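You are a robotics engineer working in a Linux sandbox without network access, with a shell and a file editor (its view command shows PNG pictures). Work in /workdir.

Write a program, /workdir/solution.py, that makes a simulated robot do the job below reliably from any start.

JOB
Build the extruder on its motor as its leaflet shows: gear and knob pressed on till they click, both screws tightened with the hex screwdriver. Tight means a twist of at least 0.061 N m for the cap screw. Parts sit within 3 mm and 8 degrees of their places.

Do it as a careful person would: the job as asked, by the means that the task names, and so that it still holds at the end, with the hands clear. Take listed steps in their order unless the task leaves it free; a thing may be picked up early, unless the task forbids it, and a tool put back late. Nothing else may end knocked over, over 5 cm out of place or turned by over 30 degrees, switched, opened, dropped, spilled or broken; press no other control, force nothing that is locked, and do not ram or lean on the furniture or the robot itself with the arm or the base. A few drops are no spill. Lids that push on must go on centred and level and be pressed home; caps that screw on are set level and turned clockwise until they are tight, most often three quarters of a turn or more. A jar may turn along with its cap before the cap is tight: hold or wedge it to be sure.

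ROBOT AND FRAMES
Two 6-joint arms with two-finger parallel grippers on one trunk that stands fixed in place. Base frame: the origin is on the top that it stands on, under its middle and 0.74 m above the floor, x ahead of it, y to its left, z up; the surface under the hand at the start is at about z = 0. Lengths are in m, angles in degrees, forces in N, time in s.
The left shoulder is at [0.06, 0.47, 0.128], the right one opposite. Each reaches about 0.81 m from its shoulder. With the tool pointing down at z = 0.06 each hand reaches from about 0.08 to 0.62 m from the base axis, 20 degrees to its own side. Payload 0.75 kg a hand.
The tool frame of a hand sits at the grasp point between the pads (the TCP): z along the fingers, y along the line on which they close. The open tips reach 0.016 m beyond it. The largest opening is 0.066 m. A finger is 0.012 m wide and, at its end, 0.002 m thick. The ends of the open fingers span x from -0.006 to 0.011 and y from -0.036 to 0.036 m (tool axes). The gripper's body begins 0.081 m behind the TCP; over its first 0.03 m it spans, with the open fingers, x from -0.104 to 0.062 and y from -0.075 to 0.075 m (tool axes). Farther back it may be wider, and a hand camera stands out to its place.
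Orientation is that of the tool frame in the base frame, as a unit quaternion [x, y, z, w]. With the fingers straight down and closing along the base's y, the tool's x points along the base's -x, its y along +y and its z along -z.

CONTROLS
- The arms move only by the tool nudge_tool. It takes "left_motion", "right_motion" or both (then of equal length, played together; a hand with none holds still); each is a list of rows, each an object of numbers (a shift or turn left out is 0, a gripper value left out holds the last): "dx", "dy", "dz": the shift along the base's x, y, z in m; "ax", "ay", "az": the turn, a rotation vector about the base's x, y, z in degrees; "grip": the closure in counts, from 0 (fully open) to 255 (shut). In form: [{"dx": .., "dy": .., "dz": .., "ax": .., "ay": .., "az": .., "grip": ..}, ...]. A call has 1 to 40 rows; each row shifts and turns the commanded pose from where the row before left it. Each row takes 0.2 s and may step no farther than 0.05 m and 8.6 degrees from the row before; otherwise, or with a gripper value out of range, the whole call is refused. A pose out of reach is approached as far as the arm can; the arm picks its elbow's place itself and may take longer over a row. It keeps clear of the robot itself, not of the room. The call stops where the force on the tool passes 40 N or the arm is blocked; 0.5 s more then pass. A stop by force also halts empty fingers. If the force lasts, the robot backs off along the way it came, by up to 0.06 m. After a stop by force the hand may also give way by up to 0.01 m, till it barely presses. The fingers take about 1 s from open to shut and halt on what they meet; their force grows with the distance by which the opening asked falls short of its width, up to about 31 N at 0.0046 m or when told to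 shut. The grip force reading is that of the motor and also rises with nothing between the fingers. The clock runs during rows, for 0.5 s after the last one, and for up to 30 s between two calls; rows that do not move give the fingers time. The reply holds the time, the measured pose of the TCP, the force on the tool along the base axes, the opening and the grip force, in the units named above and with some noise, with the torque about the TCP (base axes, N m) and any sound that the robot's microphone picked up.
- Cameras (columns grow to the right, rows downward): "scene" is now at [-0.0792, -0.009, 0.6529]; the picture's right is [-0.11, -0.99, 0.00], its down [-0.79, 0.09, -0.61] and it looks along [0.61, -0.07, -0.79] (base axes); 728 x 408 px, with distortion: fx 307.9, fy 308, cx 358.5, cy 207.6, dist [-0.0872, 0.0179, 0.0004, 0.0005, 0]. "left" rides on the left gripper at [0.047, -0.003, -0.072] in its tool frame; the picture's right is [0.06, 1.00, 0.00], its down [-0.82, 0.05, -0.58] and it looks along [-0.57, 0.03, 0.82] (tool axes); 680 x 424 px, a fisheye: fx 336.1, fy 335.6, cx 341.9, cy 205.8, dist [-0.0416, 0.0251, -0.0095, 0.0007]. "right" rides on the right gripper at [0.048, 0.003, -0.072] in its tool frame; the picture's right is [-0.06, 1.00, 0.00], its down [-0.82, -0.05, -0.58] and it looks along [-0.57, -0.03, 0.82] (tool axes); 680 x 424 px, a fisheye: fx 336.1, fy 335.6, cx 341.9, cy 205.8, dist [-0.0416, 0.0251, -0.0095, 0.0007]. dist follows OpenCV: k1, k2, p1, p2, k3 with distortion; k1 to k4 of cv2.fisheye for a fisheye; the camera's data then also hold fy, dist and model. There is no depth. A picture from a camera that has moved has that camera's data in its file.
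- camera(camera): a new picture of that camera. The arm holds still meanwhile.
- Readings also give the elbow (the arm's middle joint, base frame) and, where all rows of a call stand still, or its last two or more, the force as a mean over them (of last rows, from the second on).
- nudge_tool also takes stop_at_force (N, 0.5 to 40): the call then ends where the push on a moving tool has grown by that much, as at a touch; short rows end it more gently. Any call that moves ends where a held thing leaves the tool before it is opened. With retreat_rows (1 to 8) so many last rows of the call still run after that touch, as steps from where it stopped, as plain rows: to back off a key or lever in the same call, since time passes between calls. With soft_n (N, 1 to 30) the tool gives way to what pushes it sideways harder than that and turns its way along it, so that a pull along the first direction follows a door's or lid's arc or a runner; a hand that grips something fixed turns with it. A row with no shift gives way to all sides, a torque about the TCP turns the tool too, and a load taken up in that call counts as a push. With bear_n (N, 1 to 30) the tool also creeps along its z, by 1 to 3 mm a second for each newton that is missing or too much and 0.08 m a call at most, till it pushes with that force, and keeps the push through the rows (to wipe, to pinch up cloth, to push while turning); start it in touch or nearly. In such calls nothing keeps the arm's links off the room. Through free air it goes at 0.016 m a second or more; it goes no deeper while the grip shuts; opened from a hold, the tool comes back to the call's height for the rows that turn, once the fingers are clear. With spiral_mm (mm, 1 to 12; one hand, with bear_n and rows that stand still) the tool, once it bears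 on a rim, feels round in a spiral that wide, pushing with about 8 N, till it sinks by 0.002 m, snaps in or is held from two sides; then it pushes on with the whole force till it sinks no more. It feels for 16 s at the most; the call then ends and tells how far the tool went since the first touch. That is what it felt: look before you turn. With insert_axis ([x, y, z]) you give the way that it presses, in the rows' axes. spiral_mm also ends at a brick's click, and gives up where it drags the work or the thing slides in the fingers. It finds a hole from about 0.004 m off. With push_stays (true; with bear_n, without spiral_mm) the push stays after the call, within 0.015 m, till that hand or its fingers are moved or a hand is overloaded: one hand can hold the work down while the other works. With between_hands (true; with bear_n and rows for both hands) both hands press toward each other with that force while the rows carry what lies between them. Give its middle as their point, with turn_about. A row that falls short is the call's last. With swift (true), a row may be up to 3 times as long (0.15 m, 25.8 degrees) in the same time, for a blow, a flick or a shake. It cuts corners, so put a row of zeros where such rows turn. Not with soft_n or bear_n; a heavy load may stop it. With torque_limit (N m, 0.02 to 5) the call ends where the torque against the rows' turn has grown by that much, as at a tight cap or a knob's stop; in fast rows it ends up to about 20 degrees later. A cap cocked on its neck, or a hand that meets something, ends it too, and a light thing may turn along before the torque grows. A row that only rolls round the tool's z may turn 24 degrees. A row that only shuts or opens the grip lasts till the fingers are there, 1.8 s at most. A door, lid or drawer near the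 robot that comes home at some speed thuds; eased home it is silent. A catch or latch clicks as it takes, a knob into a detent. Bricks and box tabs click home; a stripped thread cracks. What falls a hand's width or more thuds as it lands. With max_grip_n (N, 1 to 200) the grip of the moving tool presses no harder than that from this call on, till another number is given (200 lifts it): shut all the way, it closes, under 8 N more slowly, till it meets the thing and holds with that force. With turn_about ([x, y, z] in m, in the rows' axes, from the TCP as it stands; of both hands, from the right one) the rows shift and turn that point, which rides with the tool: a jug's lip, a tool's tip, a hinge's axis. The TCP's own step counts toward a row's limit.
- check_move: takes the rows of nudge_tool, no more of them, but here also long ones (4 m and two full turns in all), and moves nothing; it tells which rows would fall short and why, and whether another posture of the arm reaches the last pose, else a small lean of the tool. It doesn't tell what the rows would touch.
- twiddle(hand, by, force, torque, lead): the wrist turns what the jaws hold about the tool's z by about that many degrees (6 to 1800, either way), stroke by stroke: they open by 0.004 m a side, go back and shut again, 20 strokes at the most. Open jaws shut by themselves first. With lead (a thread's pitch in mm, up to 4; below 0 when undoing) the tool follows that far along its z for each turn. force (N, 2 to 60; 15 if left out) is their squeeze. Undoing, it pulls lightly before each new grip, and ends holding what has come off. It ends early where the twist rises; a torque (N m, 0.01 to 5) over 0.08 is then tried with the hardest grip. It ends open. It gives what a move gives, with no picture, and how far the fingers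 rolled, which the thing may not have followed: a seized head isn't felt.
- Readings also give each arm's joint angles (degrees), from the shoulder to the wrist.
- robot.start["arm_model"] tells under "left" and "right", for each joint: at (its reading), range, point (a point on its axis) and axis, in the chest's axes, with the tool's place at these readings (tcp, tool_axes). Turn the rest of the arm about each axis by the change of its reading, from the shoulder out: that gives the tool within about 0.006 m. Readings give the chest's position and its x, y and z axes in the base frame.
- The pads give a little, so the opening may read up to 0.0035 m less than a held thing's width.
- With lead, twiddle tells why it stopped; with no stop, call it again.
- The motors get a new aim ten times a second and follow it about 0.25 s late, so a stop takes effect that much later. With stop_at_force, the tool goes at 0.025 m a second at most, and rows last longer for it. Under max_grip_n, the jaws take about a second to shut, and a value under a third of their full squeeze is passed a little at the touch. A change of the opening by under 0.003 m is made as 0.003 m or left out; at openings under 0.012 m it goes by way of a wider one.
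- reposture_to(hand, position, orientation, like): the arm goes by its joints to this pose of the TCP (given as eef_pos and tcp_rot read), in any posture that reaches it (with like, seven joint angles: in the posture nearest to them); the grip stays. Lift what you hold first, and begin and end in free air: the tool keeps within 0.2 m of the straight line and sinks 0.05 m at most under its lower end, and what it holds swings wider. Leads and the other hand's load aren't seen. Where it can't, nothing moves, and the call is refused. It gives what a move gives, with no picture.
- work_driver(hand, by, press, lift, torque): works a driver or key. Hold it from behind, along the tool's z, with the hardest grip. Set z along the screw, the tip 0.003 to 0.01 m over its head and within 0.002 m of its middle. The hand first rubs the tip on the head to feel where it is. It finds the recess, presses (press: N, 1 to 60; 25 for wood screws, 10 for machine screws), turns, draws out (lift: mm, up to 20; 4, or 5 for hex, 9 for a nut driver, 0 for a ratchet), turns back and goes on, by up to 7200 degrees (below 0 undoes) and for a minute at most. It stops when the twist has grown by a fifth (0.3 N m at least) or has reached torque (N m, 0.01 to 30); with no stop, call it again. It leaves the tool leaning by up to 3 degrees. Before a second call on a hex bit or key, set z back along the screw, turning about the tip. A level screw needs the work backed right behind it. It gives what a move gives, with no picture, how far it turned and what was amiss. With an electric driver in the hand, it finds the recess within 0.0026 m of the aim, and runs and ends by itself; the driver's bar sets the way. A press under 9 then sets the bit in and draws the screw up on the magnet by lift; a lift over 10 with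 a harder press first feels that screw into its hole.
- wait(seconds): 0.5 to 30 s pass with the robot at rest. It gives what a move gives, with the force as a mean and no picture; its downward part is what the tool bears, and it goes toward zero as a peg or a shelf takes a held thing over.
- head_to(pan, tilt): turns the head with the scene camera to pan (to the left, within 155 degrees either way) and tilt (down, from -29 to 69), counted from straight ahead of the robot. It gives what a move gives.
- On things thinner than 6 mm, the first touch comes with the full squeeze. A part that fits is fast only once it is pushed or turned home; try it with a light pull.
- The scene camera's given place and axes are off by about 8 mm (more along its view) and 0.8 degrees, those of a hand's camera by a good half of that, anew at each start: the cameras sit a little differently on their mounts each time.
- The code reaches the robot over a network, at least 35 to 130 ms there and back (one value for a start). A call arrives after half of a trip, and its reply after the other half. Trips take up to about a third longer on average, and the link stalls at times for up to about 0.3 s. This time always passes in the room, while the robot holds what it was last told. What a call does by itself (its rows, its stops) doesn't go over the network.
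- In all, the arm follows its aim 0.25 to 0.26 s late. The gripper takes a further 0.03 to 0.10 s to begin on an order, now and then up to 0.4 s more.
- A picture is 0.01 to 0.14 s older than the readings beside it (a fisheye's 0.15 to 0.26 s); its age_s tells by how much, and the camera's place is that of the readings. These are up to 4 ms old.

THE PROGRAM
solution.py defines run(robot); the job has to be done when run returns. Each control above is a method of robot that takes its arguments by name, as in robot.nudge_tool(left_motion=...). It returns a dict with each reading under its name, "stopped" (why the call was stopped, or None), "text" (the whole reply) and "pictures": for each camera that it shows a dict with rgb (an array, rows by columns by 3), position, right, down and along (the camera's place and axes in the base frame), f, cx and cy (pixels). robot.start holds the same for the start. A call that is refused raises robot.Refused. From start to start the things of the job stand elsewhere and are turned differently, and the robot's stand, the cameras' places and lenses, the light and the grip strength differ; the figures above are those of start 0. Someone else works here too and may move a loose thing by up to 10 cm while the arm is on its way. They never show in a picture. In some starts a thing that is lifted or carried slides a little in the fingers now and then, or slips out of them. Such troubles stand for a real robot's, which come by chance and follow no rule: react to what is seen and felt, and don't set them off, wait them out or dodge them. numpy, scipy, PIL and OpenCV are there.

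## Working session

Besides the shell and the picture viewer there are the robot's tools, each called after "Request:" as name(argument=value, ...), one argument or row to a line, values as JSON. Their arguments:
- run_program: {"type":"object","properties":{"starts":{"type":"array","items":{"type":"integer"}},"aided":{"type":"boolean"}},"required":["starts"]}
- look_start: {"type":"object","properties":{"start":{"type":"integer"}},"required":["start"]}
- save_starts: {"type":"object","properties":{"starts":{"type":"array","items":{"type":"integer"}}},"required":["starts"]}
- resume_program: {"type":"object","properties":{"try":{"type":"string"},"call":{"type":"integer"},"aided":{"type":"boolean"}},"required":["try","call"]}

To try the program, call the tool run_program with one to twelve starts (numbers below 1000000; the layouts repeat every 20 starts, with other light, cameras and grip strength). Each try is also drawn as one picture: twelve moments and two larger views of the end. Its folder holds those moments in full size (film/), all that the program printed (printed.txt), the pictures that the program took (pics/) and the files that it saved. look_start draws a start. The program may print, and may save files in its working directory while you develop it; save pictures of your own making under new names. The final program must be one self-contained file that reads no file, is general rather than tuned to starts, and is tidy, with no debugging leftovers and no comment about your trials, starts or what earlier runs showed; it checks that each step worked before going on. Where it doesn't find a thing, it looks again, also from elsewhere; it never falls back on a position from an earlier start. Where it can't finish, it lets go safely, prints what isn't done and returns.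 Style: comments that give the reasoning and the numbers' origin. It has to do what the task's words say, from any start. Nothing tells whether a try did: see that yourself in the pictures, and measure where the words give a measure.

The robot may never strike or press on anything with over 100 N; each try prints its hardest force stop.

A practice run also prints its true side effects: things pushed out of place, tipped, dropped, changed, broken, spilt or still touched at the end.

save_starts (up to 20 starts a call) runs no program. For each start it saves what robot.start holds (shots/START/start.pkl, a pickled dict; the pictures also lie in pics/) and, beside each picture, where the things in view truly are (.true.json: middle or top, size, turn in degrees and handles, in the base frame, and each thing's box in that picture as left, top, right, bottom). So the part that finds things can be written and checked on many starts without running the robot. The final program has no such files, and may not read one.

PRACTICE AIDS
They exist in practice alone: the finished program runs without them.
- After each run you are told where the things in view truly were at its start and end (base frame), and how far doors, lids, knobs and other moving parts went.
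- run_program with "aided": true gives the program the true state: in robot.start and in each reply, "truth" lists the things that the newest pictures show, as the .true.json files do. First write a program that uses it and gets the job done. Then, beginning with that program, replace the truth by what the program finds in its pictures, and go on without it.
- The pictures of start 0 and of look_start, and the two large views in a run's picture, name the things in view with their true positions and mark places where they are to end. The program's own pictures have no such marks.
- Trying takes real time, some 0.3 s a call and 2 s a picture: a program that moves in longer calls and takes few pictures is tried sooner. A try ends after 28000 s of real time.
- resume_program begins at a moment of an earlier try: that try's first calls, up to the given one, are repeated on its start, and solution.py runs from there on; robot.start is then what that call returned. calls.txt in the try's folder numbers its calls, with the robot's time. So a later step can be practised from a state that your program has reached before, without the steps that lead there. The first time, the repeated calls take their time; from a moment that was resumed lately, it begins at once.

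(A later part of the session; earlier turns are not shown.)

```bash
cd /workdir; cat src/10_math* src/15_arm* src/20_shape* src/30_view*
```

```text
from collections import namedtuple
from contextlib import suppress
from copy import copy
from functools import partial
from itertools import combinations, product

import cv2
import numpy as np
from scipy import ndimage
from scipy.spatial import ConvexHull, cKDTree
from scipy.spatial.transform import Rotation

# Lengths are in mm and angles in degrees throughout; only the calls to the robot use metres.
# A pose is a 4 x 4 matrix that takes points from a thing's own frame into its parent's.


class Setback(Exception):
    """A step went wrong in a way that another try may mend."""


class Unfinished(Exception):
    """The job can't go on."""


def turn(vector):
    """Rotation matrix of a rotation vector in degrees."""
    return cv2.Rodrigues(np.radians(np.asarray(vector, float)))[0]


def turn_of(matrix):
    return Rotation.from_matrix(matrix[:3, :3]).as_rotvec(degrees=True)


def pose(place=(0, 0, 0), rotation=np.eye(3)):
    result = np.eye(4)
    result[:3, :3], result[:3, 3] = rotation, place
    return result


def upright(x, y, z=0.0, yaw=0.0):
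    return pose((x, y, z), turn((0, 0, yaw)))


def twist(six):
    """Pose of a shift and a rotation vector."""
    return pose(six[:3], turn(six[3:]))


def twist_of(matrix):
    return np.r_[matrix[:3, 3], turn_of(matrix)]


def inverse(matrix):
    return pose(-matrix[:3, 3] @ matrix[:3, :3], matrix[:3, :3].T)


def carried(matrix):
    """Takes a small shift and turn (six numbers) from a pose's own axes into its parent's."""
    rotation = matrix[:3, :3]
    return np.block([[rotation, np.radians(np.cross(matrix[:3, 3], rotation.T).T)], [np.zeros((3, 3)), rotation]])


def between(start, end, share):
    swing = turn_of(end[:3, :3] @ start[:3, :3].T)
    return pose(start[:3, 3] + share * (end[:3, 3] - start[:3, 3]), turn(share * swing) @ start[:3, :3])


def raised(matrix, height):
    return pose((0, 0, height)) @ matrix


def moved(matrix, points):
    return np.asarray(points, float) @ matrix[:3, :3].T + matrix[:3, 3]


def yaw_of(matrix):
    return np.degrees(np.arctan2(matrix[1, 0], matrix[0, 0]))


def tilt_of(matrix):
    return np.degrees(np.arccos(np.clip(matrix[2, 2], -1, 1)))


def wrapped(angle, period=360.0):
    return (angle + period / 2) % period - period / 2


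def length(vectors):
    return np.linalg.norm(vectors, axis=-1)


def unit(vectors):
    return vectors / np.maximum(length(vectors), 1e-9)[..., None]


# ---------------------------------------------------------------------------------------------
# The arms' geometry, from robot.start["arm_model"]
# ---------------------------------------------------------------------------------------------

SHOULDERS = {'left': np.array([60.0, 470.0, 128.0]), 'right': np.array([60.0, -470.0, 128.0])}
UPPER_ARM, FOREARM, HAND = np.array([60.0, 0.0, 300.0]), 300.0, 199.7
AXES = (2, 1, 1, 2, 1, 2)      # waist, shoulder, elbow, forearm roll, wrist pitch, tool roll
STRETCH = 594.0      # of 606 with the elbow straight, where the arm can no longer be steered
# Short of the joints' stops, of the head's mast, and of a straight wrist, where the two rolls swing round.
LOWEST, HIGHEST = np.array([[-83, -100, 5, -120, 18, -165], [83, 67, 170, 120, 121, 165]])
DOWN = pose(rotation=np.diag([-1.0, 1.0, -1.0]))      # fingers straight down, closing along y


def links(hand, joints):
    """The frames after each of the six joints, and last the tool's."""
    frames, frame = [], pose(SHOULDERS[hand])
    steps = ((0, 0, 0), (0, 0, 0), UPPER_ARM, (0, 0, 0), (0, 0, FOREARM), (0, 0, 0))
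    for step, axis, angle in zip(steps, AXES, joints):
        frame = frame @ pose(step, turn(angle * np.eye(3)[axis]))
        frames.append(frame)
    return frames + [frame @ pose((0, 0, HAND))]


def tool_at(hand, joints):
    return links(hand, joints)[-1]


def joints_for(hand, tool):
    """The joint angles that put the tool there, with the elbow up and the wrist bent forwards."""
    wrist = moved(tool, (0, 0, -HAND)) - SHOULDERS[hand]
    upper, kink = length(UPPER_ARM), np.arctan2(UPPER_ARM[0], UPPER_ARM[2])
    bend = np.arccos(np.clip((wrist @ wrist - upper ** 2 - FOREARM ** 2) / (2 * upper * FOREARM), -1, 1))
    lean = np.arctan2(length(wrist[:2]), wrist[2]) - np.arctan2(FOREARM * np.sin(bend), upper + FOREARM * np.cos(bend))
    waist, shoulder, elbow = np.degrees([np.arctan2(wrist[1], wrist[0]), lean - kink, bend + kink])
    rest = (turn((0, 0, waist)) @ turn((0, shoulder + elbow, 0))).T @ tool[:3, :3]
    roll, pitch, spin = np.degrees([np.arctan2(rest[1, 2], rest[0, 2]), np.arccos(np.clip(rest[2, 2], -1, 1)),
                                    np.arctan2(rest[2, 1], -rest[2, 0])])
    return np.array([waist, shoulder, elbow, roll, pitch, spin])


def stretch(hand, tool):
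    """How far the wrist is from the shoulder."""
    return length(moved(tool, (0, 0, -HAND)) - SHOULDERS[hand])


def drawn_in(hand, tool, limit):
    """The pose, leant about its origin towards the shoulder as far as it takes to keep that stretch."""
    back, home = -tool[:3, 2], SHOULDERS[hand] - tool[:3, 3]
    allowed = np.arccos(np.clip((HAND ** 2 + home @ home - limit ** 2) / (2 * HAND * length(home)), -1, 1))
    excess = max(0.0, np.degrees(np.arccos(back @ unit(home)) - allowed))
    return pose(tool[:3, 3], turn(excess * unit(np.cross(back, home))) @ tool[:3, :3])


def strain(hand, tool):
    """How awkward a pose is for the arm: about 1 when it is plainly so, infinite out of reach."""
    joints = joints_for(hand, tool)
    if stretch(hand, tool) > STRETCH or np.any(joints < LOWEST) or np.any(joints > HIGHEST):
        return np.inf
    return ((max(0.0, stretch(hand, tool) - 550) / 40) ** 2 + (joints[3] / 70) ** 2 + (25 / joints[4]) ** 4
            + (max(0.0, joints[4] - 103) / 12) ** 2 + (joints[5] / 170) ** 4)


def droop(hand, joints):
    """How far past its command each joint comes to rest under the weight of the links beyond it."""
    frames, torques = links(hand, joints), np.zeros(6)
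    for link, centre, kilos in ((1, (20, 0, 200), 0.8), (2, (0, 0, 100), 0.32), (3, (0, 0, 250), 0.41), (5, (-10, 0, 85), 1.0)):
        for joint, frame in enumerate(frames[:link + 1]):
            lever = (moved(frames[link], centre) - frame[:3, 3]) / 1000
            torques[joint] += np.cross(lever, (0, 0, -9.81 * kilos)) @ frame[:3, AXES[joint]]
    return torques * (0, 0.13, 0.12, 0.47, 0, 0)      # degrees for each N m, from commands against readings


# ---------------------------------------------------------------------------------------------
# Shapes: what the things look like, as edges to find and as solids that hide them
# ---------------------------------------------------------------------------------------------

class Solid:
    """A convex solid given by its corners. Its edges are looked for unless it is plain."""

    def __init__(self, corners, plain=False):
        self.corners, self.plain = np.array(corners, float), plain
        planes = ConvexHull(self.corners).equations
        planes = planes[np.unique(np.round(planes, 3) + 0.0, axis=0, return_index=True)[1]]
        self.normals, self.offsets = planes[:, :3], planes[:, 3]

    def heights(self, points):
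        return points @ self.normals.T + self.offsets

    def distance(self, points):
        """How far outside the points lie (too little near a corner); below zero inside."""
        return self.heights(points).max(-1)

    def hides(self, points, way, margin):
        rate = way @ self.normals.T
        at = (margin - self.heights(points)) / np.where(np.abs(rate) < 1e-9, 1e-9, rate)
        leaves = rate > -1e-9
        return np.where(leaves, 0, at).max(1, initial=0) < np.where(leaves, at, 1).min(1, initial=1)

    def edges(self, spacing):
        on = np.abs(self.heights(self.corners)) < 0.01
        return [line(*self.corners[on[:, i] & on[:, j]], spacing, self.normals[i], self.normals[j])
                for i, j in combinations(range(len(self.normals)), 2) if np.sum(on[:, i] & on[:, j]) == 2]

    def sides(self, eye, spacing):
        return []


class Post:
    """A cylinder along z."""

    def __init__(self, x, y, radius, low, high, plain=False):
        self.middle, self.radius, self.low, self.high, self.plain = np.array([x, y], float), radius, low, high, plain
        self.corners = np.r_[polygon(16, radius, low), polygon(16, radius, high)] + (x, y, 0)

    def distance(self, points):
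        return np.maximum(length(points[..., :2] - self.middle) - self.radius,
                          np.maximum(self.low - points[..., 2], points[..., 2] - self.high))

    def hides(self, points, way, margin):
        off, square = points[:, :2] - self.middle, np.sum(way[:, :2] ** 2, 1) + 1e-9
        nearest = -np.sum(off * way[:, :2], 1) / square
        half = np.sqrt(np.maximum(nearest ** 2 - (np.sum(off ** 2, 1) - (self.radius + margin) ** 2) / square, 0))
        ends = (np.array([[self.low - margin], [self.high + margin]]) - points[:, 2]) / (way[:, 2] + 1e-9)
        return (np.maximum(np.maximum(ends.min(0), nearest - half), 0)
                < np.minimum(np.minimum(ends.max(0), nearest + half), 1))

    def edges(self, spacing):
        return [circle(*self.middle, self.radius, z, spacing, face) for z, face in ((self.low, -1), (self.high, 1))]

    def sides(self, eye, spacing):
        """The two lines along which the eye grazes the cylinder."""
        off = eye[:2] - self.middle
        if length(off) < 1.5 * self.radius:
            return []
        angles = np.arctan2(off[1], off[0]) + np.array([1, -1]) * np.arccos(self.radius / length(off))
        feet = self.middle + self.radius * np.c_[np.cos(angles), np.sin(angles)]
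        return [line((*foot, self.low), (*foot, self.high), spacing) for foot in feet]


class Roller(Post):
    """A cylinder along x: a post with its x and z swapped."""

    def __init__(self, radius, low, high):
        super().__init__(0, 0, radius, low, high)
        self.corners = self.corners[:, ::-1]

    def distance(self, points):
        return super().distance(points[..., ::-1])

    def hides(self, points, way, margin):
        return super().hides(points[:, ::-1], way[:, ::-1], margin)

    def edges(self, spacing):
        return [[column[:, ::-1] for column in edge] for edge in super().edges(spacing)]

    def sides(self, eye, spacing):
        return [[column[:, ::-1] for column in edge] for edge in super().sides(eye[::-1], spacing)]


def box(x0, x1, y0, y1, z0, z1, yaw=0.0, plain=False):
    return Solid(moved(upright(0, 0, 0, yaw), list(product((x0, x1), (y0, y1), (z0, z1)))), plain)


def polygon(count, radius, z):
    angles = np.arange(count) * 2 * np.pi / count
    return np.c_[radius * np.cos(angles), radius * np.sin(angles), np.full(count, float(z))]


def line(start, end, spacing, one=np.zeros(3), other=np.zeros(3)):
    """Points along an edge, with its direction and the normals of the two faces that meet in it."""
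    start, end = np.array(start, float), np.array(end, float)
    count = max(1, int(length(end - start) / spacing))
    points = start + (np.arange(count)[:, None] + 0.5) / count * (end - start)
    return (points, *(np.tile(v, (count, 1)) for v in (unit(end - start), one, other)))


def circle(x, y, radius, z, spacing, face=0):
    out = polygon(max(16, int(2 * np.pi * radius / spacing)), 1.0, 0.0)
    return ([x, y, z] + radius * out, np.cross([0, 0, 1], out), out * abs(face), np.tile([0.0, 0.0, face], (len(out), 1)))


class Shape:
    """A rigid thing made of solids, with rings (x, y, radius, z) and lines marked on it."""

    def __init__(self, solids=(), rings=(), lines=(), spacing=1.2):
        self.solids, self.spacing = list(solids), spacing
        parts = []
        for solid in self.solids:
            for edge in solid.edges(spacing) * (not solid.plain):
                # Where two solids are flush or run into each other there is no edge to see.
                points, _, one, other = edge
                beside = points + 0.15 * unit(np.array([one + other, one - 0.5 * other, other - 0.5 * one]))
                real = np.all([np.ones(beside.shape[:2])] + [s.distance(beside) > 0 for s in self.solids if s is not solid], (0, 1))
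                parts.append([column[real] for column in edge])
        parts += [circle(*ring, spacing) for ring in rings] + [line(a, b, spacing) for a, b in lines]
        self.points, self.along, self.one, self.other = (np.concatenate(c) for c in zip(np.zeros((4, 0, 3)), *parts))
        self.corners = np.concatenate([self.points[::20]] + [solid.corners for solid in self.solids])
        self.middle = (self.corners.min(0) + self.corners.max(0)) / 2
        self.radius, self.thickness = length(self.corners - self.middle).max(), np.ptp(self.corners, axis=0).min()

    def distance(self, points):
        return np.min([solid.distance(points) for solid in self.solids], axis=0)

    def hides(self, points, eye, margin=-0.05):
        """Which of the points have one of the solids between them and the eye."""
        hidden = np.zeros(len(points), bool)
        for solid in self.solids:
            hidden |= solid.hides(points, eye - points, margin)
        return hidden

    def edges(self, eye):
        """Edge points, their directions, whether each is seen from the eye, and whether it is a fold
        between two faces in view, which has less contrast than an outline."""
        sides = [side for s in self.solids if not s.plain for side in s.sides(eye, self.spacing)]
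        points, along, one, other = (np.concatenate(c) for c in zip((self.points, self.along, self.one, self.other), *sides))
        one, other = np.sum((eye - points) * one, 1), np.sum((eye - points) * other, 1)
        return points, along, (np.maximum(one, other) >= 0) & ~self.hides(points, eye), (one > 0) & (other > 0)


# ---------------------------------------------------------------------------------------------
# Pictures: projecting shapes into them and fitting a shape's pose to the edges seen
# ---------------------------------------------------------------------------------------------

class View:
    """One picture with its lens. Poses handed to it are in the camera's frame."""

    def __init__(self, picture, camera=None):
        self.rgb, self.camera = np.ascontiguousarray(picture['rgb']), camera
        self.size = np.array(self.rgb.shape[1::-1])
        self.focal = np.array([picture['f'], picture['fy']], float)
        self.centre = np.array([picture['cx'], picture['cy']], float)
        self.dist = np.array(picture['dist'], float)
        self.fisheye = picture['model'] == 'fisheye'
        u, _, v = np.linalg.svd(np.array([picture['right'], picture['down'], picture['along']], float).T)
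        self.told = pose(1000 * np.array(picture['position'], float), u @ v)
        self.smooth = cv2.GaussianBlur(self.rgb.astype(np.float32), (0, 0), 0.7)
        self.free = np.ones(self.rgb.shape[:2], np.uint8)
        if self.fisheye:
            # The lens's picture ends in a black circle about 1.03 focal lengths from its middle.
            self.free[:] = 0
            cv2.circle(self.free, tuple(int(c) for c in self.centre), int(self.focal[0]), 1, -1)
        self.free[:3] = self.free[-3:] = self.free[:, :3] = self.free[:, -3:] = 0
        self.lens, self._maps, self._tint = self.free.copy(), None, None

    def unmasked(self):
        """The same picture without the fingers' mask, for what lies between them."""
        view = copy(self)
        view.free, view._maps = self.lens, None
        return view

    def project(self, points):
        k = self.dist
        if self.fisheye:
            off = length(points[..., :2])
            angle = np.minimum(np.arctan2(off, points[..., 2]), 1.6)
            s = angle ** 2
            scale = angle * (1 + s * (k[0] + s * (k[1] + s * (k[2] + s * k[3])))) / np.maximum(off, 1e-9)
            flat = points[..., :2] * scale[..., None]
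        else:
            flat = points[..., :2] / np.maximum(points[..., 2:], 1.0)
            x, y, s = flat[..., 0], flat[..., 1], np.sum(flat ** 2, -1)
            flat = (flat * (1 + s * (k[0] + s * (k[1] + s * k[4])))[..., None]
                    + np.stack([2 * k[2] * x * y + k[3] * (s + 2 * x * x), k[2] * (s + 2 * y * y) + 2 * k[3] * x * y], -1))
        return flat * self.focal + self.centre

    def rays(self, pixels):
        flat = ((np.reshape(pixels, (-1, 1, 2)) - self.centre) / self.focal).astype(float)
        undo = cv2.fisheye.undistortPoints if self.fisheye else cv2.undistortPoints
        return unit(np.c_[undo(flat, np.eye(3), self.dist)[:, 0], np.ones(len(flat))])

    def shows(self, pixels):
        """Which pixels lie in the picture and clear of the fingers."""
        at = np.clip(np.round(pixels), 0, self.size - 1).astype(int)
        return self.free[at[..., 1], at[..., 0]] > 0

    def colours(self, pixels):
        pixels = np.float32(pixels)
        return cv2.remap(self.smooth, pixels[..., 0], pixels[..., 1], cv2.INTER_CUBIC, borderMode=cv2.BORDER_REPLICATE)

    def tint(self):
        """The colours against the table's, as logarithms: red over green, blue over green, and
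        brightness. The table is the commonest grey where the picture shows the work area; its
        brightness may change smoothly across the picture."""
        if self._tint is None:
            red, green, blue = np.moveaxis(np.log(self.smooth + 5), -1, 0)
            tint = np.stack([red - green, blue - green, (red + green + blue) / 3], -1)
            u, v = np.meshgrid(*(np.linspace(-1, 1, n, dtype=np.float32) for n in self.size))
            terms = np.stack([u ** 0, u, v, u * u, u * v, v * v], -1)
            pixels = np.argwhere(self.free[::6, ::6]) * 6
            at = self.camera.at
            rays = self.rays(pixels[:, ::-1]) @ at[:3, :3].T
            hits = at[:3, 3] - rays * at[2, 3] / np.minimum(rays[:, 2:], -0.001)
            grey = length(tint[tuple(pixels.T)][:, :2]) < 0.2
            work = grey & (np.abs(hits[:, 0] - 270) < 230) & (np.abs(hits[:, 1]) < 480)
            pixels = tuple(pixels[work if work.sum() > 100 else grey].T)
            tint -= np.median(tint[pixels], axis=0)
            light = np.zeros(6)
            for spread in (0.15, 0.1, 0.07, 0.05):
                weighted = terms[pixels].T * np.exp(-0.5 * ((tint[pixels][:, 2] - terms[pixels] @ light) / spread) ** 2)
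                light = np.linalg.solve(weighted @ terms[pixels] + 3 * np.eye(6), weighted @ tint[pixels][:, 2])
            tint[..., 2] -= terms @ np.float32(light)
            self._tint = tint
        return self._tint

    def outline(self, shape, at, others=()):
        """The shape's edge points in view: in its own frame, as pixels, with the edges' normals, and
        with the room along the normal, either way, till halfway to the next parallel edge."""
        points, along, seen, fold = shape.edges(inverse(at)[:3, 3])
        for other, other_at in others:
            into = inverse(other_at)
            seen[seen] = ~other.hides(moved(into @ at, points[seen]), into[:3, 3], 0.7)
        pixels = self.project(moved(at, points))
        step = self.project(moved(at, points + 0.1 * along)) - pixels
        # An edge that points almost at the camera has no direction in the picture.
        seen &= self.shows(pixels) & (length(step) * length(moved(at, points)) > 0.025 * self.focal[0])
        points, pixels, fold = points[seen], pixels[seen], fold[seen]
        normals = unit(step[seen]) @ [[0, 1], [-1, 0]]
        near = cKDTree(pixels).query_pairs(8, output_type='ndarray')
        i, j = np.r_[near, near[:, ::-1]].T
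        across = np.sum((pixels[j] - pixels[i]) * normals[i], 1)
        beside = ((np.abs(np.sum(normals[i] * normals[j], 1)) > 0.95) & (length(points[i] - points[j]) > 0.9)
                  & (length(pixels[j] - pixels[i]) ** 2 - across ** 2 < 6) & (np.abs(across) > 0.4))
        room = np.tile([-99.0, 99.0], (len(points), 1))
        np.maximum.at(room[:, 0], i[beside & (across < 0)], across[beside & (across < 0)] / 2)
        np.minimum.at(room[:, 1], i[beside & (across > 0)], across[beside & (across > 0)] / 2)
        # A fold within two pixels of a parallel edge runs into it.
        keep = ~fold | (np.abs(room).min(1) > 1.0)
        return points[keep], pixels[keep], normals[keep], room[keep]

    def nearest_edges(self, pixels, normals, spread):
        """How far along each normal the likeliest edge lies, and a weight for how clear it is."""
        offsets = np.arange(-np.ceil(2.5 * spread) - 1.5, np.ceil(2.5 * spread) + 1.6, 0.5)
        line = pixels[:, None] + offsets[:, None] * normals[:, None]
        sideways = normals[:, None] @ [[0, 1], [-1, 0]]
        colours = (self.colours(line - sideways) + self.colours(line) + self.colours(line + sideways)) / 3
        slope = length(colours[:, 2:] - colours[:, :-2])
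        # Steps count in relation to the brightness, so that dark things on dark count too.
        contrast = (slope / (length(colours[:, 1:-1]) + 70))[:, 1:-1]
        left, middle, right = slope[:, :-2], slope[:, 1:-1], slope[:, 2:]
        peak = (middle >= left) & (middle > right) & self.shows(line[:, 2:-2])
        places = offsets[2:-2] + 0.25 * (right - left) / np.maximum(2 * middle - left - right, 1e-6)
        clear = peak * contrast ** 2 / (contrast ** 2 + 0.045 ** 2)
        best = np.arange(len(pixels)), np.argmax(clear * np.exp(-0.5 * (places / spread) ** 2), axis=1)
        return np.where(clear[best] > 0, places[best], 0.0), clear[best]

    def fit(self, shape, start, expected, prior, others, spreads):
        """Moves the pose from the start till the shape's edges lie on the picture's. The prior is the
        inverse covariance (shift and turn, in the shape's axes) of the expected pose."""
        at = start
        for spread in spreads:
            points, pixels, normals, room = self.outline(shape, at, others)
            if len(points) < 8:
                return Fit(at)
            found, clear = self.nearest_edges(pixels, normals, spread)
            own = (found > room[:, 0]) & (found < room[:, 1]) | (spread > 2)
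            shifting = np.stack([np.sum((self.project(moved(at, points + 0.01 * axis)) - pixels) * normals, 1)
                                 for axis in np.eye(3)], 1) / 0.01
            slopes = np.c_[shifting, np.radians(np.cross(points, shifting))]
            away, step = twist_of(inverse(expected) @ at), np.zeros(6)
            for _ in range(3):
                # Neighbouring points err together, so each counts as good to a pixel only.
                weight = own * clear / (1 + ((found - slopes @ step) / (0.6 * spread)) ** 2) ** 2
                information = slopes.T @ (slopes * weight[:, None])
                pull = slopes.T @ (weight * found)
                step = np.linalg.solve(information + prior, pull - prior @ away)
            at = at @ twist(step)
        support = clear * np.exp(-0.5 * ((found - slopes @ step) / 0.8) ** 2)
        return Fit(at, float(support.mean()), len(points), information, pull - information @ step)

    def direction_maps(self):
        """For eight directions, how clear an edge across that direction lies at each pixel."""
        if self._maps is None:
            across, down = (cv2.Sobel(self.smooth, cv2.CV_32F, i, 1 - i, scale=0.125) for i in (1, 0))
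            xx, xy, yy = (np.einsum('ijk,ijk->ij', a, b) for a, b in ((across, across), (across, down), (down, down)))
            energy = xx + yy + 1e-6
            contrast = energy / (np.sqrt(np.einsum('ijk,ijk->ij', self.smooth, self.smooth)) + 70) ** 2
            clear = contrast / (contrast + 0.045 ** 2) * self.free
            self._maps = []
            for angle in np.arange(8) * np.pi / 8:
                c, s = float(np.cos(angle)), float(np.sin(angle))
                share = (c * c * xx + 2 * c * s * xy + s * s * yy) / energy
                self._maps.append(cv2.GaussianBlur(np.float32(clear * share ** 4), (0, 0), 1.0))
        return self._maps

    def silhouette(self, shape, at):
        mask = np.zeros_like(self.free)
        for solid in shape.solids:
            pixels = np.clip(self.project(moved(at, solid.corners)), -2000, 2000)
            cv2.fillConvexPoly(mask, cv2.convexHull(np.int32(16 * pixels)), 1, shift=4)
        return mask

    def shifts(self, shape, at, reach, others, paint, count=2):
        """Slides the shape over the picture, up to reach pixels, and gives the poses at which its
        outline lies best on edges and its silhouette takes in most of the paint."""
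        _, pixels, normals, _ = self.outline(shape, at, others)
        if len(pixels) < 8:
            return []
        maps, total = self.direction_maps(), np.zeros((2 * reach + 1,) * 2, np.float32)
        kinds = np.round(np.arctan2(normals[:, 1], normals[:, 0]) * 8 / np.pi).astype(int) % 8
        every = max(1, len(pixels) // 150)
        for (u, v), kind in zip(np.round(pixels[::every]).astype(int), kinds[::every]):
            patch = maps[kind][max(v - reach, 0):v + reach + 1, max(u - reach, 0):u + reach + 1]
            top, left = max(reach - v, 0), max(reach - u, 0)
            total[top:top + patch.shape[0], left:left + patch.shape[1]] += patch
        total /= len(pixels[::every])
        if paint is not None:
            mask = self.silhouette(shape, at)
            u, v, width, height = cv2.boundingRect(mask)
            if width:
                around = np.pad(paint, reach)[v:v + height + 2 * reach, u:u + width + 2 * reach]
                total += cv2.matchTemplate(around, np.float32(mask[v:v + height, u:u + width]), cv2.TM_CCORR)
        middle, results = pixels.mean(0), []
        for _ in range(count):
            _, score, _, (u, v) = cv2.minMaxLoc(total)
            cv2.circle(total, (u, v), 5, -9, -1)
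            before, after = self.rays([middle, middle + (u - reach, v - reach)])
            swing = pose(rotation=turn(np.degrees(np.cross(before, after))))
            results.append((score, pose((swing @ at)[:3, 3], at[:3, :3])))
        return results

    def find(self, shape, starts, prior, reach, others=(), paint=None):
        """The best fit that any of the starting poses leads to."""
        leads = [(at, at) for at in starts]
        spreads = (2, 1.5, 1, 1)
        if reach > 3 or len(starts) > 1:
            found = [(score, at, start) for start in starts for score, at in self.shifts(shape, start, int(np.clip(reach, 6, 80)), others, paint)]
            leads = [lead[1:] for lead in sorted(found, key=lambda lead: -lead[0])[:3 + min(len(starts) // 2, 5)]]
            spreads = (3, 2.5) + spreads
        fits = [self.fit(shape, at, start, prior, others, spreads) for at, start in leads]
        for fit in fits * (paint is not None):
            fit.match = float(np.sum(paint * self.silhouette(shape, fit.at)))
        return max(fits, key=Fit.merit, default=Fit(starts[0]))


class Fit:
    """A fitted pose, the share of its edge points that the picture bears out, their number, and
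    what the picture alone says: an inverse covariance and its pull on the pose. The match is 1
    if the whole silhouette has the thing's colour, and -1 if none of it has."""

    def __init__(self, at, score=0.0, count=0, information=np.zeros((6, 6)), pull=np.zeros(6)):
        self.at, self.score, self.count, self.information, self.pull, self.match = at, score, count, information, pull, 0.0

    def merit(self):
        return self.score + self.match


def likeness(tint, colour):
    """From -1 to 1, how much each tint is of that colour, with 0 halfway from the table's."""
    colour = np.array(colour)
    share = tint @ colour / (colour @ colour)
    astray = length(tint[..., :2] - share[..., None] * colour[:2]) / (0.25 + 0.2 * np.abs(share) * length(colour[:2]))
    return np.float32(2 * np.clip(2 * share - 0.5, 0, 1) * np.exp(-astray ** 4) - 1)
```

```bash
cd /workdir; cat src/40_parts* src/45_world* src/50_servo*
```

```text
# ---------------------------------------------------------------------------------------------
# The kit and the hand, as measured in close pictures. Each part's frame is turned like the
# motor's when the part is in its place, with its origin in its underside.
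# ---------------------------------------------------------------------------------------------

HOLE = 23.52                      # the motor's pin and tapped holes lie this far from its shaft in x and y
PLATE = 60.2                      # heights over the table: the motor's top,
FLOOR = PLATE + 5.6               # the floor of the body on it,
WALL = PLATE + 21.7               # the top of the body's wall,
LID = WALL + 4.2                  # the top of the cover,
SHAFT, PIN = 98.0, 88.3           # the ends of the shaft and the pin

MOTOR = Shape([box(-42.0, 42.0, -54.95, 54.95, 0, 4.1), box(-34.5, 34.5, -34.5, 34.5, 3, 29, plain=True),
               box(-27.7, 27.7, -27.7, 27.7, 28, 53.4, plain=True), box(-28.68, 28.68, -28.68, 28.68, 53.4, PLATE),
               Post(0, 0, 3.8, PLATE, SHAFT), Post(HOLE, -HOLE, 2.77, PLATE, PIN)],
              rings=[(-HOLE, side * HOLE, 2.16, PLATE) for side in (1, -1)]
              + [(i * 30.16, j * 45.26, 3.87, 5.7) for i, j in product((1, -1), repeat=2)])
MOTOR_MARKS = Shape(MOTOR.solids[-1:], rings=[(-HOLE, side * HOLE, 2.16, PLATE) for side in (1, -1)])      # tell its two ends apart
BODY = Shape([box(-29.4, 29.4, -29.4, 29.4, 0, 5.6), box(-29.4, -17.13, -29.4, 29.4, 5.6, 21.7),
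              box(-17.13, -7.42, 13.73, 28.52, 5.6, 17.35), box(-3.9, 13.0, 14.3, 15.7, 5.6, 8.7, plain=True),
              box(-3.9, 13.0, 28.0, 29.4, 5.6, 8.7, plain=True)],
             rings=[(-HOLE, HOLE, 2.9, 21.7), (-HOLE, -HOLE, 2.9, 21.7), (HOLE, -HOLE, 3.56, 5.6), (0, 0, 4.69, 5.6)])
BUSH = Shape([Post(0, 0, 5.45, 0.3, 15.45)], spacing=0.7)      # its rounded rim makes it look shorter than its 16.1
LEVER = Shape([box(-5.97, 5.97, 6.0, 65.9, 0, 12.6), box(-29.25, -6.0, -6.6, 5.45, 0, 5.7, -6.4),
               Post(0, 0, 8.98, 0, 12.6), Post(-23.5, 2.6, 3.6, 5.7, 12.9)], rings=[(0, 0, 6.65, 12.7)], spacing=1.0)
SPRING = Shape([Roller(5.35, -11.1, 11.1)], spacing=0.7)
GEAR = Shape([Post(0, 0, 8.6, 0.5, 14)], rings=[(0, 0, 4.58, 14)], spacing=0.7)
BEARING = Shape([Post(0, 0, 11.16, 0.3, 6.8)], rings=[(0, 0, 9.2, 7.1), (0, 0, 5.87, 7.1)], spacing=0.9)
COVER = Shape([box(-29.4, 29.4, -29.4, 29.4, 0, 4.2, plain=True), box(13.92, 20.0, -5.67, 23.81, 4.2, 13.9)],
              rings=[(-HOLE, HOLE, 2.94, 4.2), (-HOLE, -HOLE, 2.94, 4.2), (HOLE, -HOLE, 3.42, 4.2), (0, 0, 4.79, 4.2)],
              lines=[moved(upright(0, 0, 4.2, yaw), [(29.4, -29.4, 0), (29.4, 29.4, 0)]) for yaw in (0, 90, 180, 270)])
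SCREW = Shape([Post(0, 0, 2.2, 0.3, 30.6), Post(0, 0, 3.93, 30.6, 35)], spacing=0.6)
KNOB = Shape([Post(0, 0, 13.2, 0, 13.4)], spacing=0.9)
DRIVER = Shape([Solid(np.r_[polygon(6, 6.8, 60.3), polygon(6, 13.7, 70.2), polygon(6, 13.7, 135.2), polygon(6, 9.85, 143.1)]),
                Post(0, 0, 1.9, 0, 60.3)], spacing=1.5)
HOLDER = Shape([box(-19.8, 19.8, -21.7, 99.5, 0, 2.9), box(-9.07, 9.07, 31.9, 91.5, 2.9, 18.9),
                box(-11.75, 11.75, -11.75, 11.75, 2.9, 43.1)], rings=[(0, 21.9, 3.9, 4.1), (0, 0, 2.73, 43.1)], spacing=1.5)
SOCKETS = (79.7, 45.8)            # where the screws stand along the holder, from the driver's hole

# Their colours, as View.tint gives them.
RED, BLUE, GREEN, YELLOW = (0.8, 0, 0), (-0.4, 0.47, 0), (-0.62, -0.45, 0), (0.22, -0.9, 0)
WHITE, GREY, BLACK = (0, 0, 0.26), (0, 0, -0.7), (0, 0, -1.7)

# The hand is described from the middle of the fingertips' ends, which lies here in the tool's frame.
TIPS = pose((3.8, 0, 14.5))
# A finger's inner face has a far edge, an end, and beside that a near outer edge; y counts outwards.
FAR, FAR_END, NEAR_END, OUTER_END, OUTER = np.array([(-24.5, 5.37, -53.8), (-4.89, -0.16, -0.2), (4.88, -0.02, 0.19),
                                                     (4.88, 1.48, 0.19), (11.82, 16.24, -33.8)])


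def surface(corners, counts):
    """A grid over the faces of a six-sided solid, whose corners come in the order of itertools.product."""
    shares = np.array([s for s in product(*(np.linspace(0, 1, n) for n in counts)) if 0 in s or 1 in s])
    return np.prod(np.where(np.array(list(product((0, 1), repeat=3))), shares[:, None], 1 - shares[:, None]), 2) @ corners


def taper(end, root, counts):
    """The surface between two level rectangles, each given as x0, x1, y0, y1, z."""
    return surface(np.array([(x, y, part[4]) for part in (end, root) for x in part[:2] for y in part[2:4]]), counts)


FINGER = (-5.5, 5.5, 0, 1.8, 0), (-22.7, 14.3, 5, 22, -49), (-30, 22, 6, 25, -95)      # its section at three heights
FINGER_POINTS = np.r_[taper(*FINGER[:2], (17, 8, 4)), taper(*FINGER[1:], (6, 6, 3))]
PALM_POINTS = np.r_[taper((-36, 28, -75, 75, -95), (-36, 28, -75, 75, -145), (4, 6, 12)),
                    taper((-108, 58, -28, 28, -95), (-108, 58, -28, 28, -145), (4, 13, 5)),
                    taper((28, 58, -20, 20, -79), (28, 58, -20, 20, -95), (2, 4, 4)),
                    taper((-40, 32, -36, 36, -145), (-40, 32, -36, 36, -250), (6, 4, 4))]


def both_sides(points, width):
    """Points of one finger, put on both at this opening."""
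    out = np.asarray(points, float) + (0, width / 2, 0)
    return np.array([out, out * (1, -1, 1)])


def hand_points(width):
    return np.concatenate([*both_sides(FINGER_POINTS, width), PALM_POINTS])


def finger_solids(width):
    return Shape([Solid(corners, plain=True) for corners in both_sides(taper(*FINGER[:2], (2, 2, 2)), width)])


def finger_edges(width):
    return Shape(lines=both_sides([(FAR, FAR_END), (FAR_END, NEAR_END), (OUTER_END, OUTER)], width).reshape(-1, 2, 3))


# ---------------------------------------------------------------------------------------------
# What is known of where things are: a tree of frames under one Kalman filter. Every picture of
# a thing corrects the thing, the camera's mount and the arm's joint readings together.
# ---------------------------------------------------------------------------------------------

class Frame:
    """An uncertain pose in a parent frame, or on the table if the parent is None."""

    def __init__(self, world, parent, local, spreads):
        self.world, self.slot = world, slice(len(world.cov), len(world.cov) + len(spreads))
        world.cov = np.pad(world.cov, (0, len(spreads)))
        world.frames.append(self)
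        self.put(parent, local, spreads)

    def put(self, parent, local, spreads):
        """Forgets what was known, and starts from this pose with these standard deviations."""
        self.parent, self.local = parent, local
        self.fade(0.0, spreads)

    def fade(self, kept, spreads):
        self.world.cov[self.slot] *= kept
        self.world.cov[:, self.slot] *= kept
        self.loosen(np.sqrt(1 - kept ** 2) * np.array(spreads))

    def loosen(self, spreads):
        self.world.cov[self.slot, self.slot] += np.diag(np.square(spreads))

    def turn_by(self, change):
        """Takes other axes for the same thing."""
        slopes = carried(inverse(change))
        self.world.cov[self.slot] = slopes @ self.world.cov[self.slot]
        self.world.cov[:, self.slot] = self.world.cov[:, self.slot] @ slopes.T
        self.local = self.local @ change

    @property
    def at(self):
        return self.parent.at @ self.local if self.parent else self.local

    def slopes(self, into):
        """How the frame moves, in the given axes, with each of the filter's unknowns."""
        slopes = self.parent.slopes(into) if self.parent else np.zeros((6, len(self.world.cov)))
        slopes[:, self.slot] = carried(into @ self.at)
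        return slopes

    def correct(self, change):
        self.local = self.local @ twist(change)


class Chain(Frame):
    """An arm up to its tool. Its unknowns are how far each joint truly stands from its reading,
    and how much more the shoulder gives when the arm reaches out."""

    def __init__(self, world, hand):
        super().__init__(world, None, np.zeros(7), (1.0, 0.7, 0.7, 2.0, 2.0, 2.5, 0.2))
        self.hand, self.joints = hand, np.zeros(6)

    def errors(self, joints):
        return self.local[:6] + np.eye(6)[1] * self.local[6] * np.sin(np.radians(joints[1]))

    @property
    def at(self):
        return tool_at(self.hand, self.joints + self.errors(self.joints))

    def slopes(self, into):
        frames = links(self.hand, self.joints + self.errors(self.joints))
        columns = [carried(into @ frame)[:, 3 + axis] for frame, axis in zip(frames, AXES)]
        slopes = np.zeros((6, len(self.world.cov)))
        slopes[:, self.slot] = np.transpose(columns + [columns[1] * np.sin(np.radians(self.joints[1]))])
        return slopes

    def correct(self, change):
        self.local = self.local + change


class World:
    def __init__(self):
        self.frames, self.cov = [], np.zeros((0, 0))

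    @staticmethod
    def slopes(frame, other):
        into = inverse(frame.at)
        return frame.slopes(into) - other.slopes(into)

    def doubt(self, frame, other):
        """The covariance of a frame's pose as seen from another, in its own axes."""
        slopes = self.slopes(frame, other)
        return slopes @ self.cov @ slopes.T

    def learn(self, frame, camera, fit, depth=0.003):
        """Takes in a fit. However many edge points it has, shape and lens are only so exact:
        0.1 mm and 0.15 degrees, and that share of the distance."""
        floor = np.diag(np.square([0.1] * 3 + [0.15] * 3))
        floor[:3, :3] += np.outer(*[depth * inverse(fit.at)[:3, 3]] * 2)
        soften = np.linalg.inv(np.eye(6) + fit.information @ floor)
        information, pull, done = soften @ fit.information, soften @ fit.pull, np.zeros(len(self.cov))
        for _ in range(3):
            slopes = self.slopes(frame, camera)
            off = twist_of(inverse(camera.at @ fit.at) @ frame.at) - slopes @ done
            gain = self.cov @ slopes.T @ np.linalg.inv(np.eye(6) + information @ slopes @ self.cov @ slopes.T)
            change = gain @ (pull - information @ off) - done
            for each in self.frames:
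                each.correct(change[each.slot])
            done += change
        self.cov -= gain @ information @ slopes @ self.cov
        self.cov = (self.cov + self.cov.T) / 2


# ---------------------------------------------------------------------------------------------
# Moving an arm
# ---------------------------------------------------------------------------------------------

WOBBLE = (0.35, 0.35, 0.35, 0.12, 0.12, 0.12)      # what the joint errors leave unexplained, anew in each posture
SLACK = np.array([0.11, 0.65, 0.5, 0.2, 0.23, 0.22])      # by friction a joint stays this far behind its command
RUN_UP = np.array([0.35, 1.0, 0.5, 0.45, 0.5, 0.6])      # enough to break each joint loose
OPEN = 66.0


class Arm:
    """One arm. Goals are true poses of a frame that rides on the hand; the joints are commanded
    past their goals by what friction holds them back, which is learnt as they move."""

    def __init__(self, robot, world, hand):
        self.robot, self.hand, self.load, self.held, self.heard = robot, hand, None, 0.0, []
        self.chain = Chain(world, hand)
        self.tool = Frame(world, self.chain, np.eye(4), WOBBLE)
        self.read(robot.start)
        mount = inverse(self.chain.at) @ View(robot.start['pictures'][hand]).told
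        self.camera = Frame(world, self.tool, mount, (4, 4, 5, 0.4, 0.4, 0.4))
        self.tips = Frame(world, self.tool, TIPS, (1.2, 0.6, 1.2, 0.4, 0.4, 0.4))
        self.grip = Frame(world, self.tips, np.eye(4), np.zeros(6))
        self.command = joints_for(hand, raised(self.chain.at, 6.5))      # at rest the tool hangs this far below it
        self.lead, self.way, self.moves = np.zeros(6), np.zeros(6), 2

    def read(self, reply):
        told = {key[len(self.hand) + 1:]: value for key, value in reply.items() if key.startswith(self.hand + '_')}
        self.joints = joints_for(self.hand, pose(1000 * np.array(told['eef_pos']), Rotation.from_quat(told['tcp_rot']).as_matrix()))
        self.width, self.force = 1000 * told['width'], np.array(told.get('mean force', told['wrist_force']))
        self.torque = told['moment'][2]
        kept = np.exp(-max(0.0, np.abs(self.joints - self.chain.joints).max() - 0.2) / 6)
        self.tool.local = twist(kept * twist_of(self.tool.local))
        self.tool.fade(kept, WOBBLE)
        self.chain.joints = self.joints
        if reply.get('heard'):
            self.heard.append(reply['heard'])
        return reply

    def check_load(self):
        if self.load and self.width < 1.5:
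            lost, self.load = self.load, None
            lost.forget()
            raise Setback(f'the {lost.name} slipped out of the fingers')

    def divided(self, start, end, turning):
        """Joint commands from the start on to the end, each within a row's limits of the one before."""
        step = twist_of(inverse(tool_at(self.hand, start)) @ tool_at(self.hand, end))
        count = int(max(length(step[:3]) / 45, length(step[3:]) / turning, np.abs(end - start).max() / turning)) + 1
        stops = np.linspace(start, end, count + 1)
        return [end] if count == 1 else [joints for a, b in zip(stops, stops[1:]) for joints in self.divided(a, b, turning)]

    def send(self, commands, turning=7.5, **limits):
        """Runs through these joint commands."""
        commands = [joints for a, b in zip([self.command] + commands, commands) for joints in self.divided(a, b, turning)]
        for first in range(0, len(commands), 40):
            poses = [tool_at(self.hand, joints) for joints in [self.command] + commands[first:first + 40]]
            steps = [np.r_[(b - a)[:3, 3] / 1000, turn_of(b[:3, :3] @ a[:3, :3].T)] for a, b in zip(poses, poses[1:])]
            rows = [dict(zip(('dx', 'dy', 'dz', 'ax', 'ay', 'az'), step.tolist())) for step in steps]
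            reply = self.read(self.robot.nudge_tool(**{self.hand + '_motion': rows}, **limits))
            if reply['stopped']:
                # A stop makes the measured pose the commanded one.
                self.command, self.moves = self.joints, 1
                self.rest(1.0)
                raise Setback(reply['stopped'])
            self.command = commands[first:first + 40][-1]
        self.check_load()

    def roll(self, angle, turning=23.0, **limits):
        """Turns the wrist alone, by so much a row."""
        self.send([self.command + (0, 0, 0, 0, 0, angle)], turning, **limits)

    def anchor(self):
        """Makes the robot's command the one that is kept here. Only then does a roll leave the other joints still."""
        at = tool_at(self.hand, self.command)
        self.read(self.robot.reposture_to(hand=self.hand, position=(at[:3, 3] / 1000).tolist(), like=np.insert(self.joints, 2, 0).tolist(),
                                          orientation=Rotation.from_matrix(at[:3, :3]).as_quat().tolist()))

    def rest(self, seconds):
        self.read(self.robot.wait(seconds=seconds))
        self.check_load()

    def mean_torque(self):
        """The twist about the vertical; one reading of it scatters by 0.02 N m."""
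        return np.mean([self.read(self.robot.wait(seconds=0.5))[self.hand + '_moment'][2] for _ in range(4)])

    def sideways(self, frame, shift):
        """The change of command for a small level shift. It uses waist and wrist alone, as the
        shoulder's friction would swallow it and turn it into a change of height."""
        frames, change = links(self.hand, self.joints), np.zeros(6)
        slopes = [np.radians(np.cross(frames[i][:3, AXES[i]], (frame.at - frames[i])[:3, 3]))[:2] for i in (0, 4)]
        change[[0, 4]] = np.linalg.solve(np.transpose(slopes), shift)
        return change

    def aim(self, joints, way):
        """The command that brings the joints to these readings, moving that way."""
        return joints - droop(self.hand, joints) + self.lead + way * SLACK

    def follow(self, goals):
        commands = []
        for last, goal in zip([self.joints] + goals, goals):
            self.way = np.where(np.abs(goal - last) > 0.02, np.sign(goal - last), self.way)
            commands.append(self.aim(goal, self.way))
        self.send(commands)

    def joints_at(self, frame, goal):
        """The joint readings that put the frame there; a goal too far out is met with a lean."""
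        joints = joints_for(self.hand, drawn_in(self.hand, goal @ inverse(frame.at) @ self.chain.at, STRETCH + 4))
        return np.clip(joints - self.chain.errors(joints), LOWEST - 4, HIGHEST + 4)

    def line(self, frame, start, goal, step):
        """Joint readings along a straight line, slower at its ends."""
        gap = twist_of(inverse(start) @ goal)
        return [self.joints_at(frame, between(start, goal, s)) for s in eased(max(length(gap[:3]) / step, length(gap[3:]) / 5))]

    def move(self, frame, goal, step=10.0):
        self.follow(self.line(frame, frame.at, goal, step))

    def rise(self, height, step=10.0):
        self.move(self.tips, raised(self.tips.at, height), step)

    def stroke(self, frame, goal, height):
        """Backs off by that height and comes down on the goal, every joint with a run-up from a
        fixed side, so that friction takes much the same toll each time. Gives what the joints miss."""
        end, above = (self.joints_at(frame, raised(goal, z)) for z in (0, height))
        way = np.where(end - above > -0.1, 1.0, -1.0)
        back = above - way * np.maximum(RUN_UP - np.abs(end - above), 0)
        clear = self.joints_at(frame, raised(frame.at, max(0.0, goal[2, 3] + 0.6 * height - frame.at[2, 3])))
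        commands = [self.aim(clear, np.sign(clear - self.joints) * (np.abs(clear - self.joints) > 0.1))]
        commands += [self.aim(back, -way)] * 2
        commands += [self.aim(above + (end - above) * s, way) for s in np.linspace(0.1, 1, int(height / 3.5) + 2)]
        self.way = way
        self.send(commands)
        return end - self.joints

    def settle(self, frame, goal, within, height=8.0):
        """Strokes till the frame rests that near the goal sideways. Each stroke lands some 0.5 mm
        astray by chance, so the misses are averaged and the demand is eased little by little."""
        for count in range(30):
            miss = self.stroke(frame, goal, height)
            off = (frame.at - goal)[:3, 3]
            if length(off[:2]) < within + 0.025 * count and abs(off[2]) < 1.2 + 0.02 * count:
                break
            self.lead = self.lead + miss * max(0.2, 0.9 if length(off) > 2.5 else 0.7 / (1 + count))
        note('  settled', count + 1, off)

    def sink(self, frame, depth):
        """Carries the last stroke on downwards. Gives how much the push from below grew."""
        before, start = self.force[2], self.joints_at(frame, frame.at)
        rows = int(depth / 3) + 2
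        self.send([self.command + self.joints_at(frame, raised(frame.at, -depth * (i + 1) / rows)) - start for i in range(rows)])
        return self.force[2] - before

    def recall(self):
        """After a free move, corrects the idea of the robot's command, which no reading tells."""
        self.command = self.command + (self.aim(self.joints, self.way) - self.command) / self.moves
        self.moves = min(self.moves + 1, 5)

    def back_off(self, height):
        """Goes straight up after a call that left the command in an unknown place."""
        start, rows = self.joints, int(height / 6) + 1
        self.read(self.robot.nudge_tool(**{self.hand + '_motion': [{'dz': height / rows / 1000}] * rows}))
        self.way, self.moves = np.sign(self.joints - start) * (np.abs(self.joints - start) > 0.3), 1
        self.recall()

    def open_to(self, width):
        counts = int(np.clip(round(255 * (1 - width / OPEN)), 0, 255))
        self.read(self.robot.nudge_tool(**{self.hand + '_motion': [{'grip': counts}]}))

    def picture(self):
        self.rest(0.5)      # a picture is a quarter of a second old
        return View(self.robot.camera(camera=self.hand)['pictures'][self.hand], self.camera)

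    def mask_fingers(self, view):
        outline = [FAR_END + 1.5 * (FAR - FAR_END), FAR_END, NEAR_END, OUTER_END, OUTER_END + 1.35 * (OUTER - OUTER_END)]
        path = np.concatenate([np.linspace(a, b, 8) for a, b in zip(outline, outline[1:])])
        hidden = np.zeros_like(view.free)
        for side, points in zip((1, -1), both_sides(path, self.width)):
            pixels = view.project(moved(inverse(self.camera.at) @ self.tips.at, points))
            beyond = [(view.centre[0] + side * 999, pixels[-1, 1]), (view.centre[0] + side * 999, 999), (pixels[0, 0], 999)]
            cv2.fillPoly(hidden, [np.round(np.r_[pixels, beyond]).astype(np.int32)], 1)
        view.free[cv2.dilate(hidden, np.ones((7, 7), np.uint8)) > 0] = 0


def eased(rows):
    """Shares of a way of about so many rows, with a gentle start and end."""
    if rows < 1:
        return [1.0]
    count = int(rows) + 2
    speeds = np.minimum(np.minimum(np.arange(count) + 1, count - np.arange(count)), 2.5)
    return np.cumsum(speeds) / speeds.sum()
```

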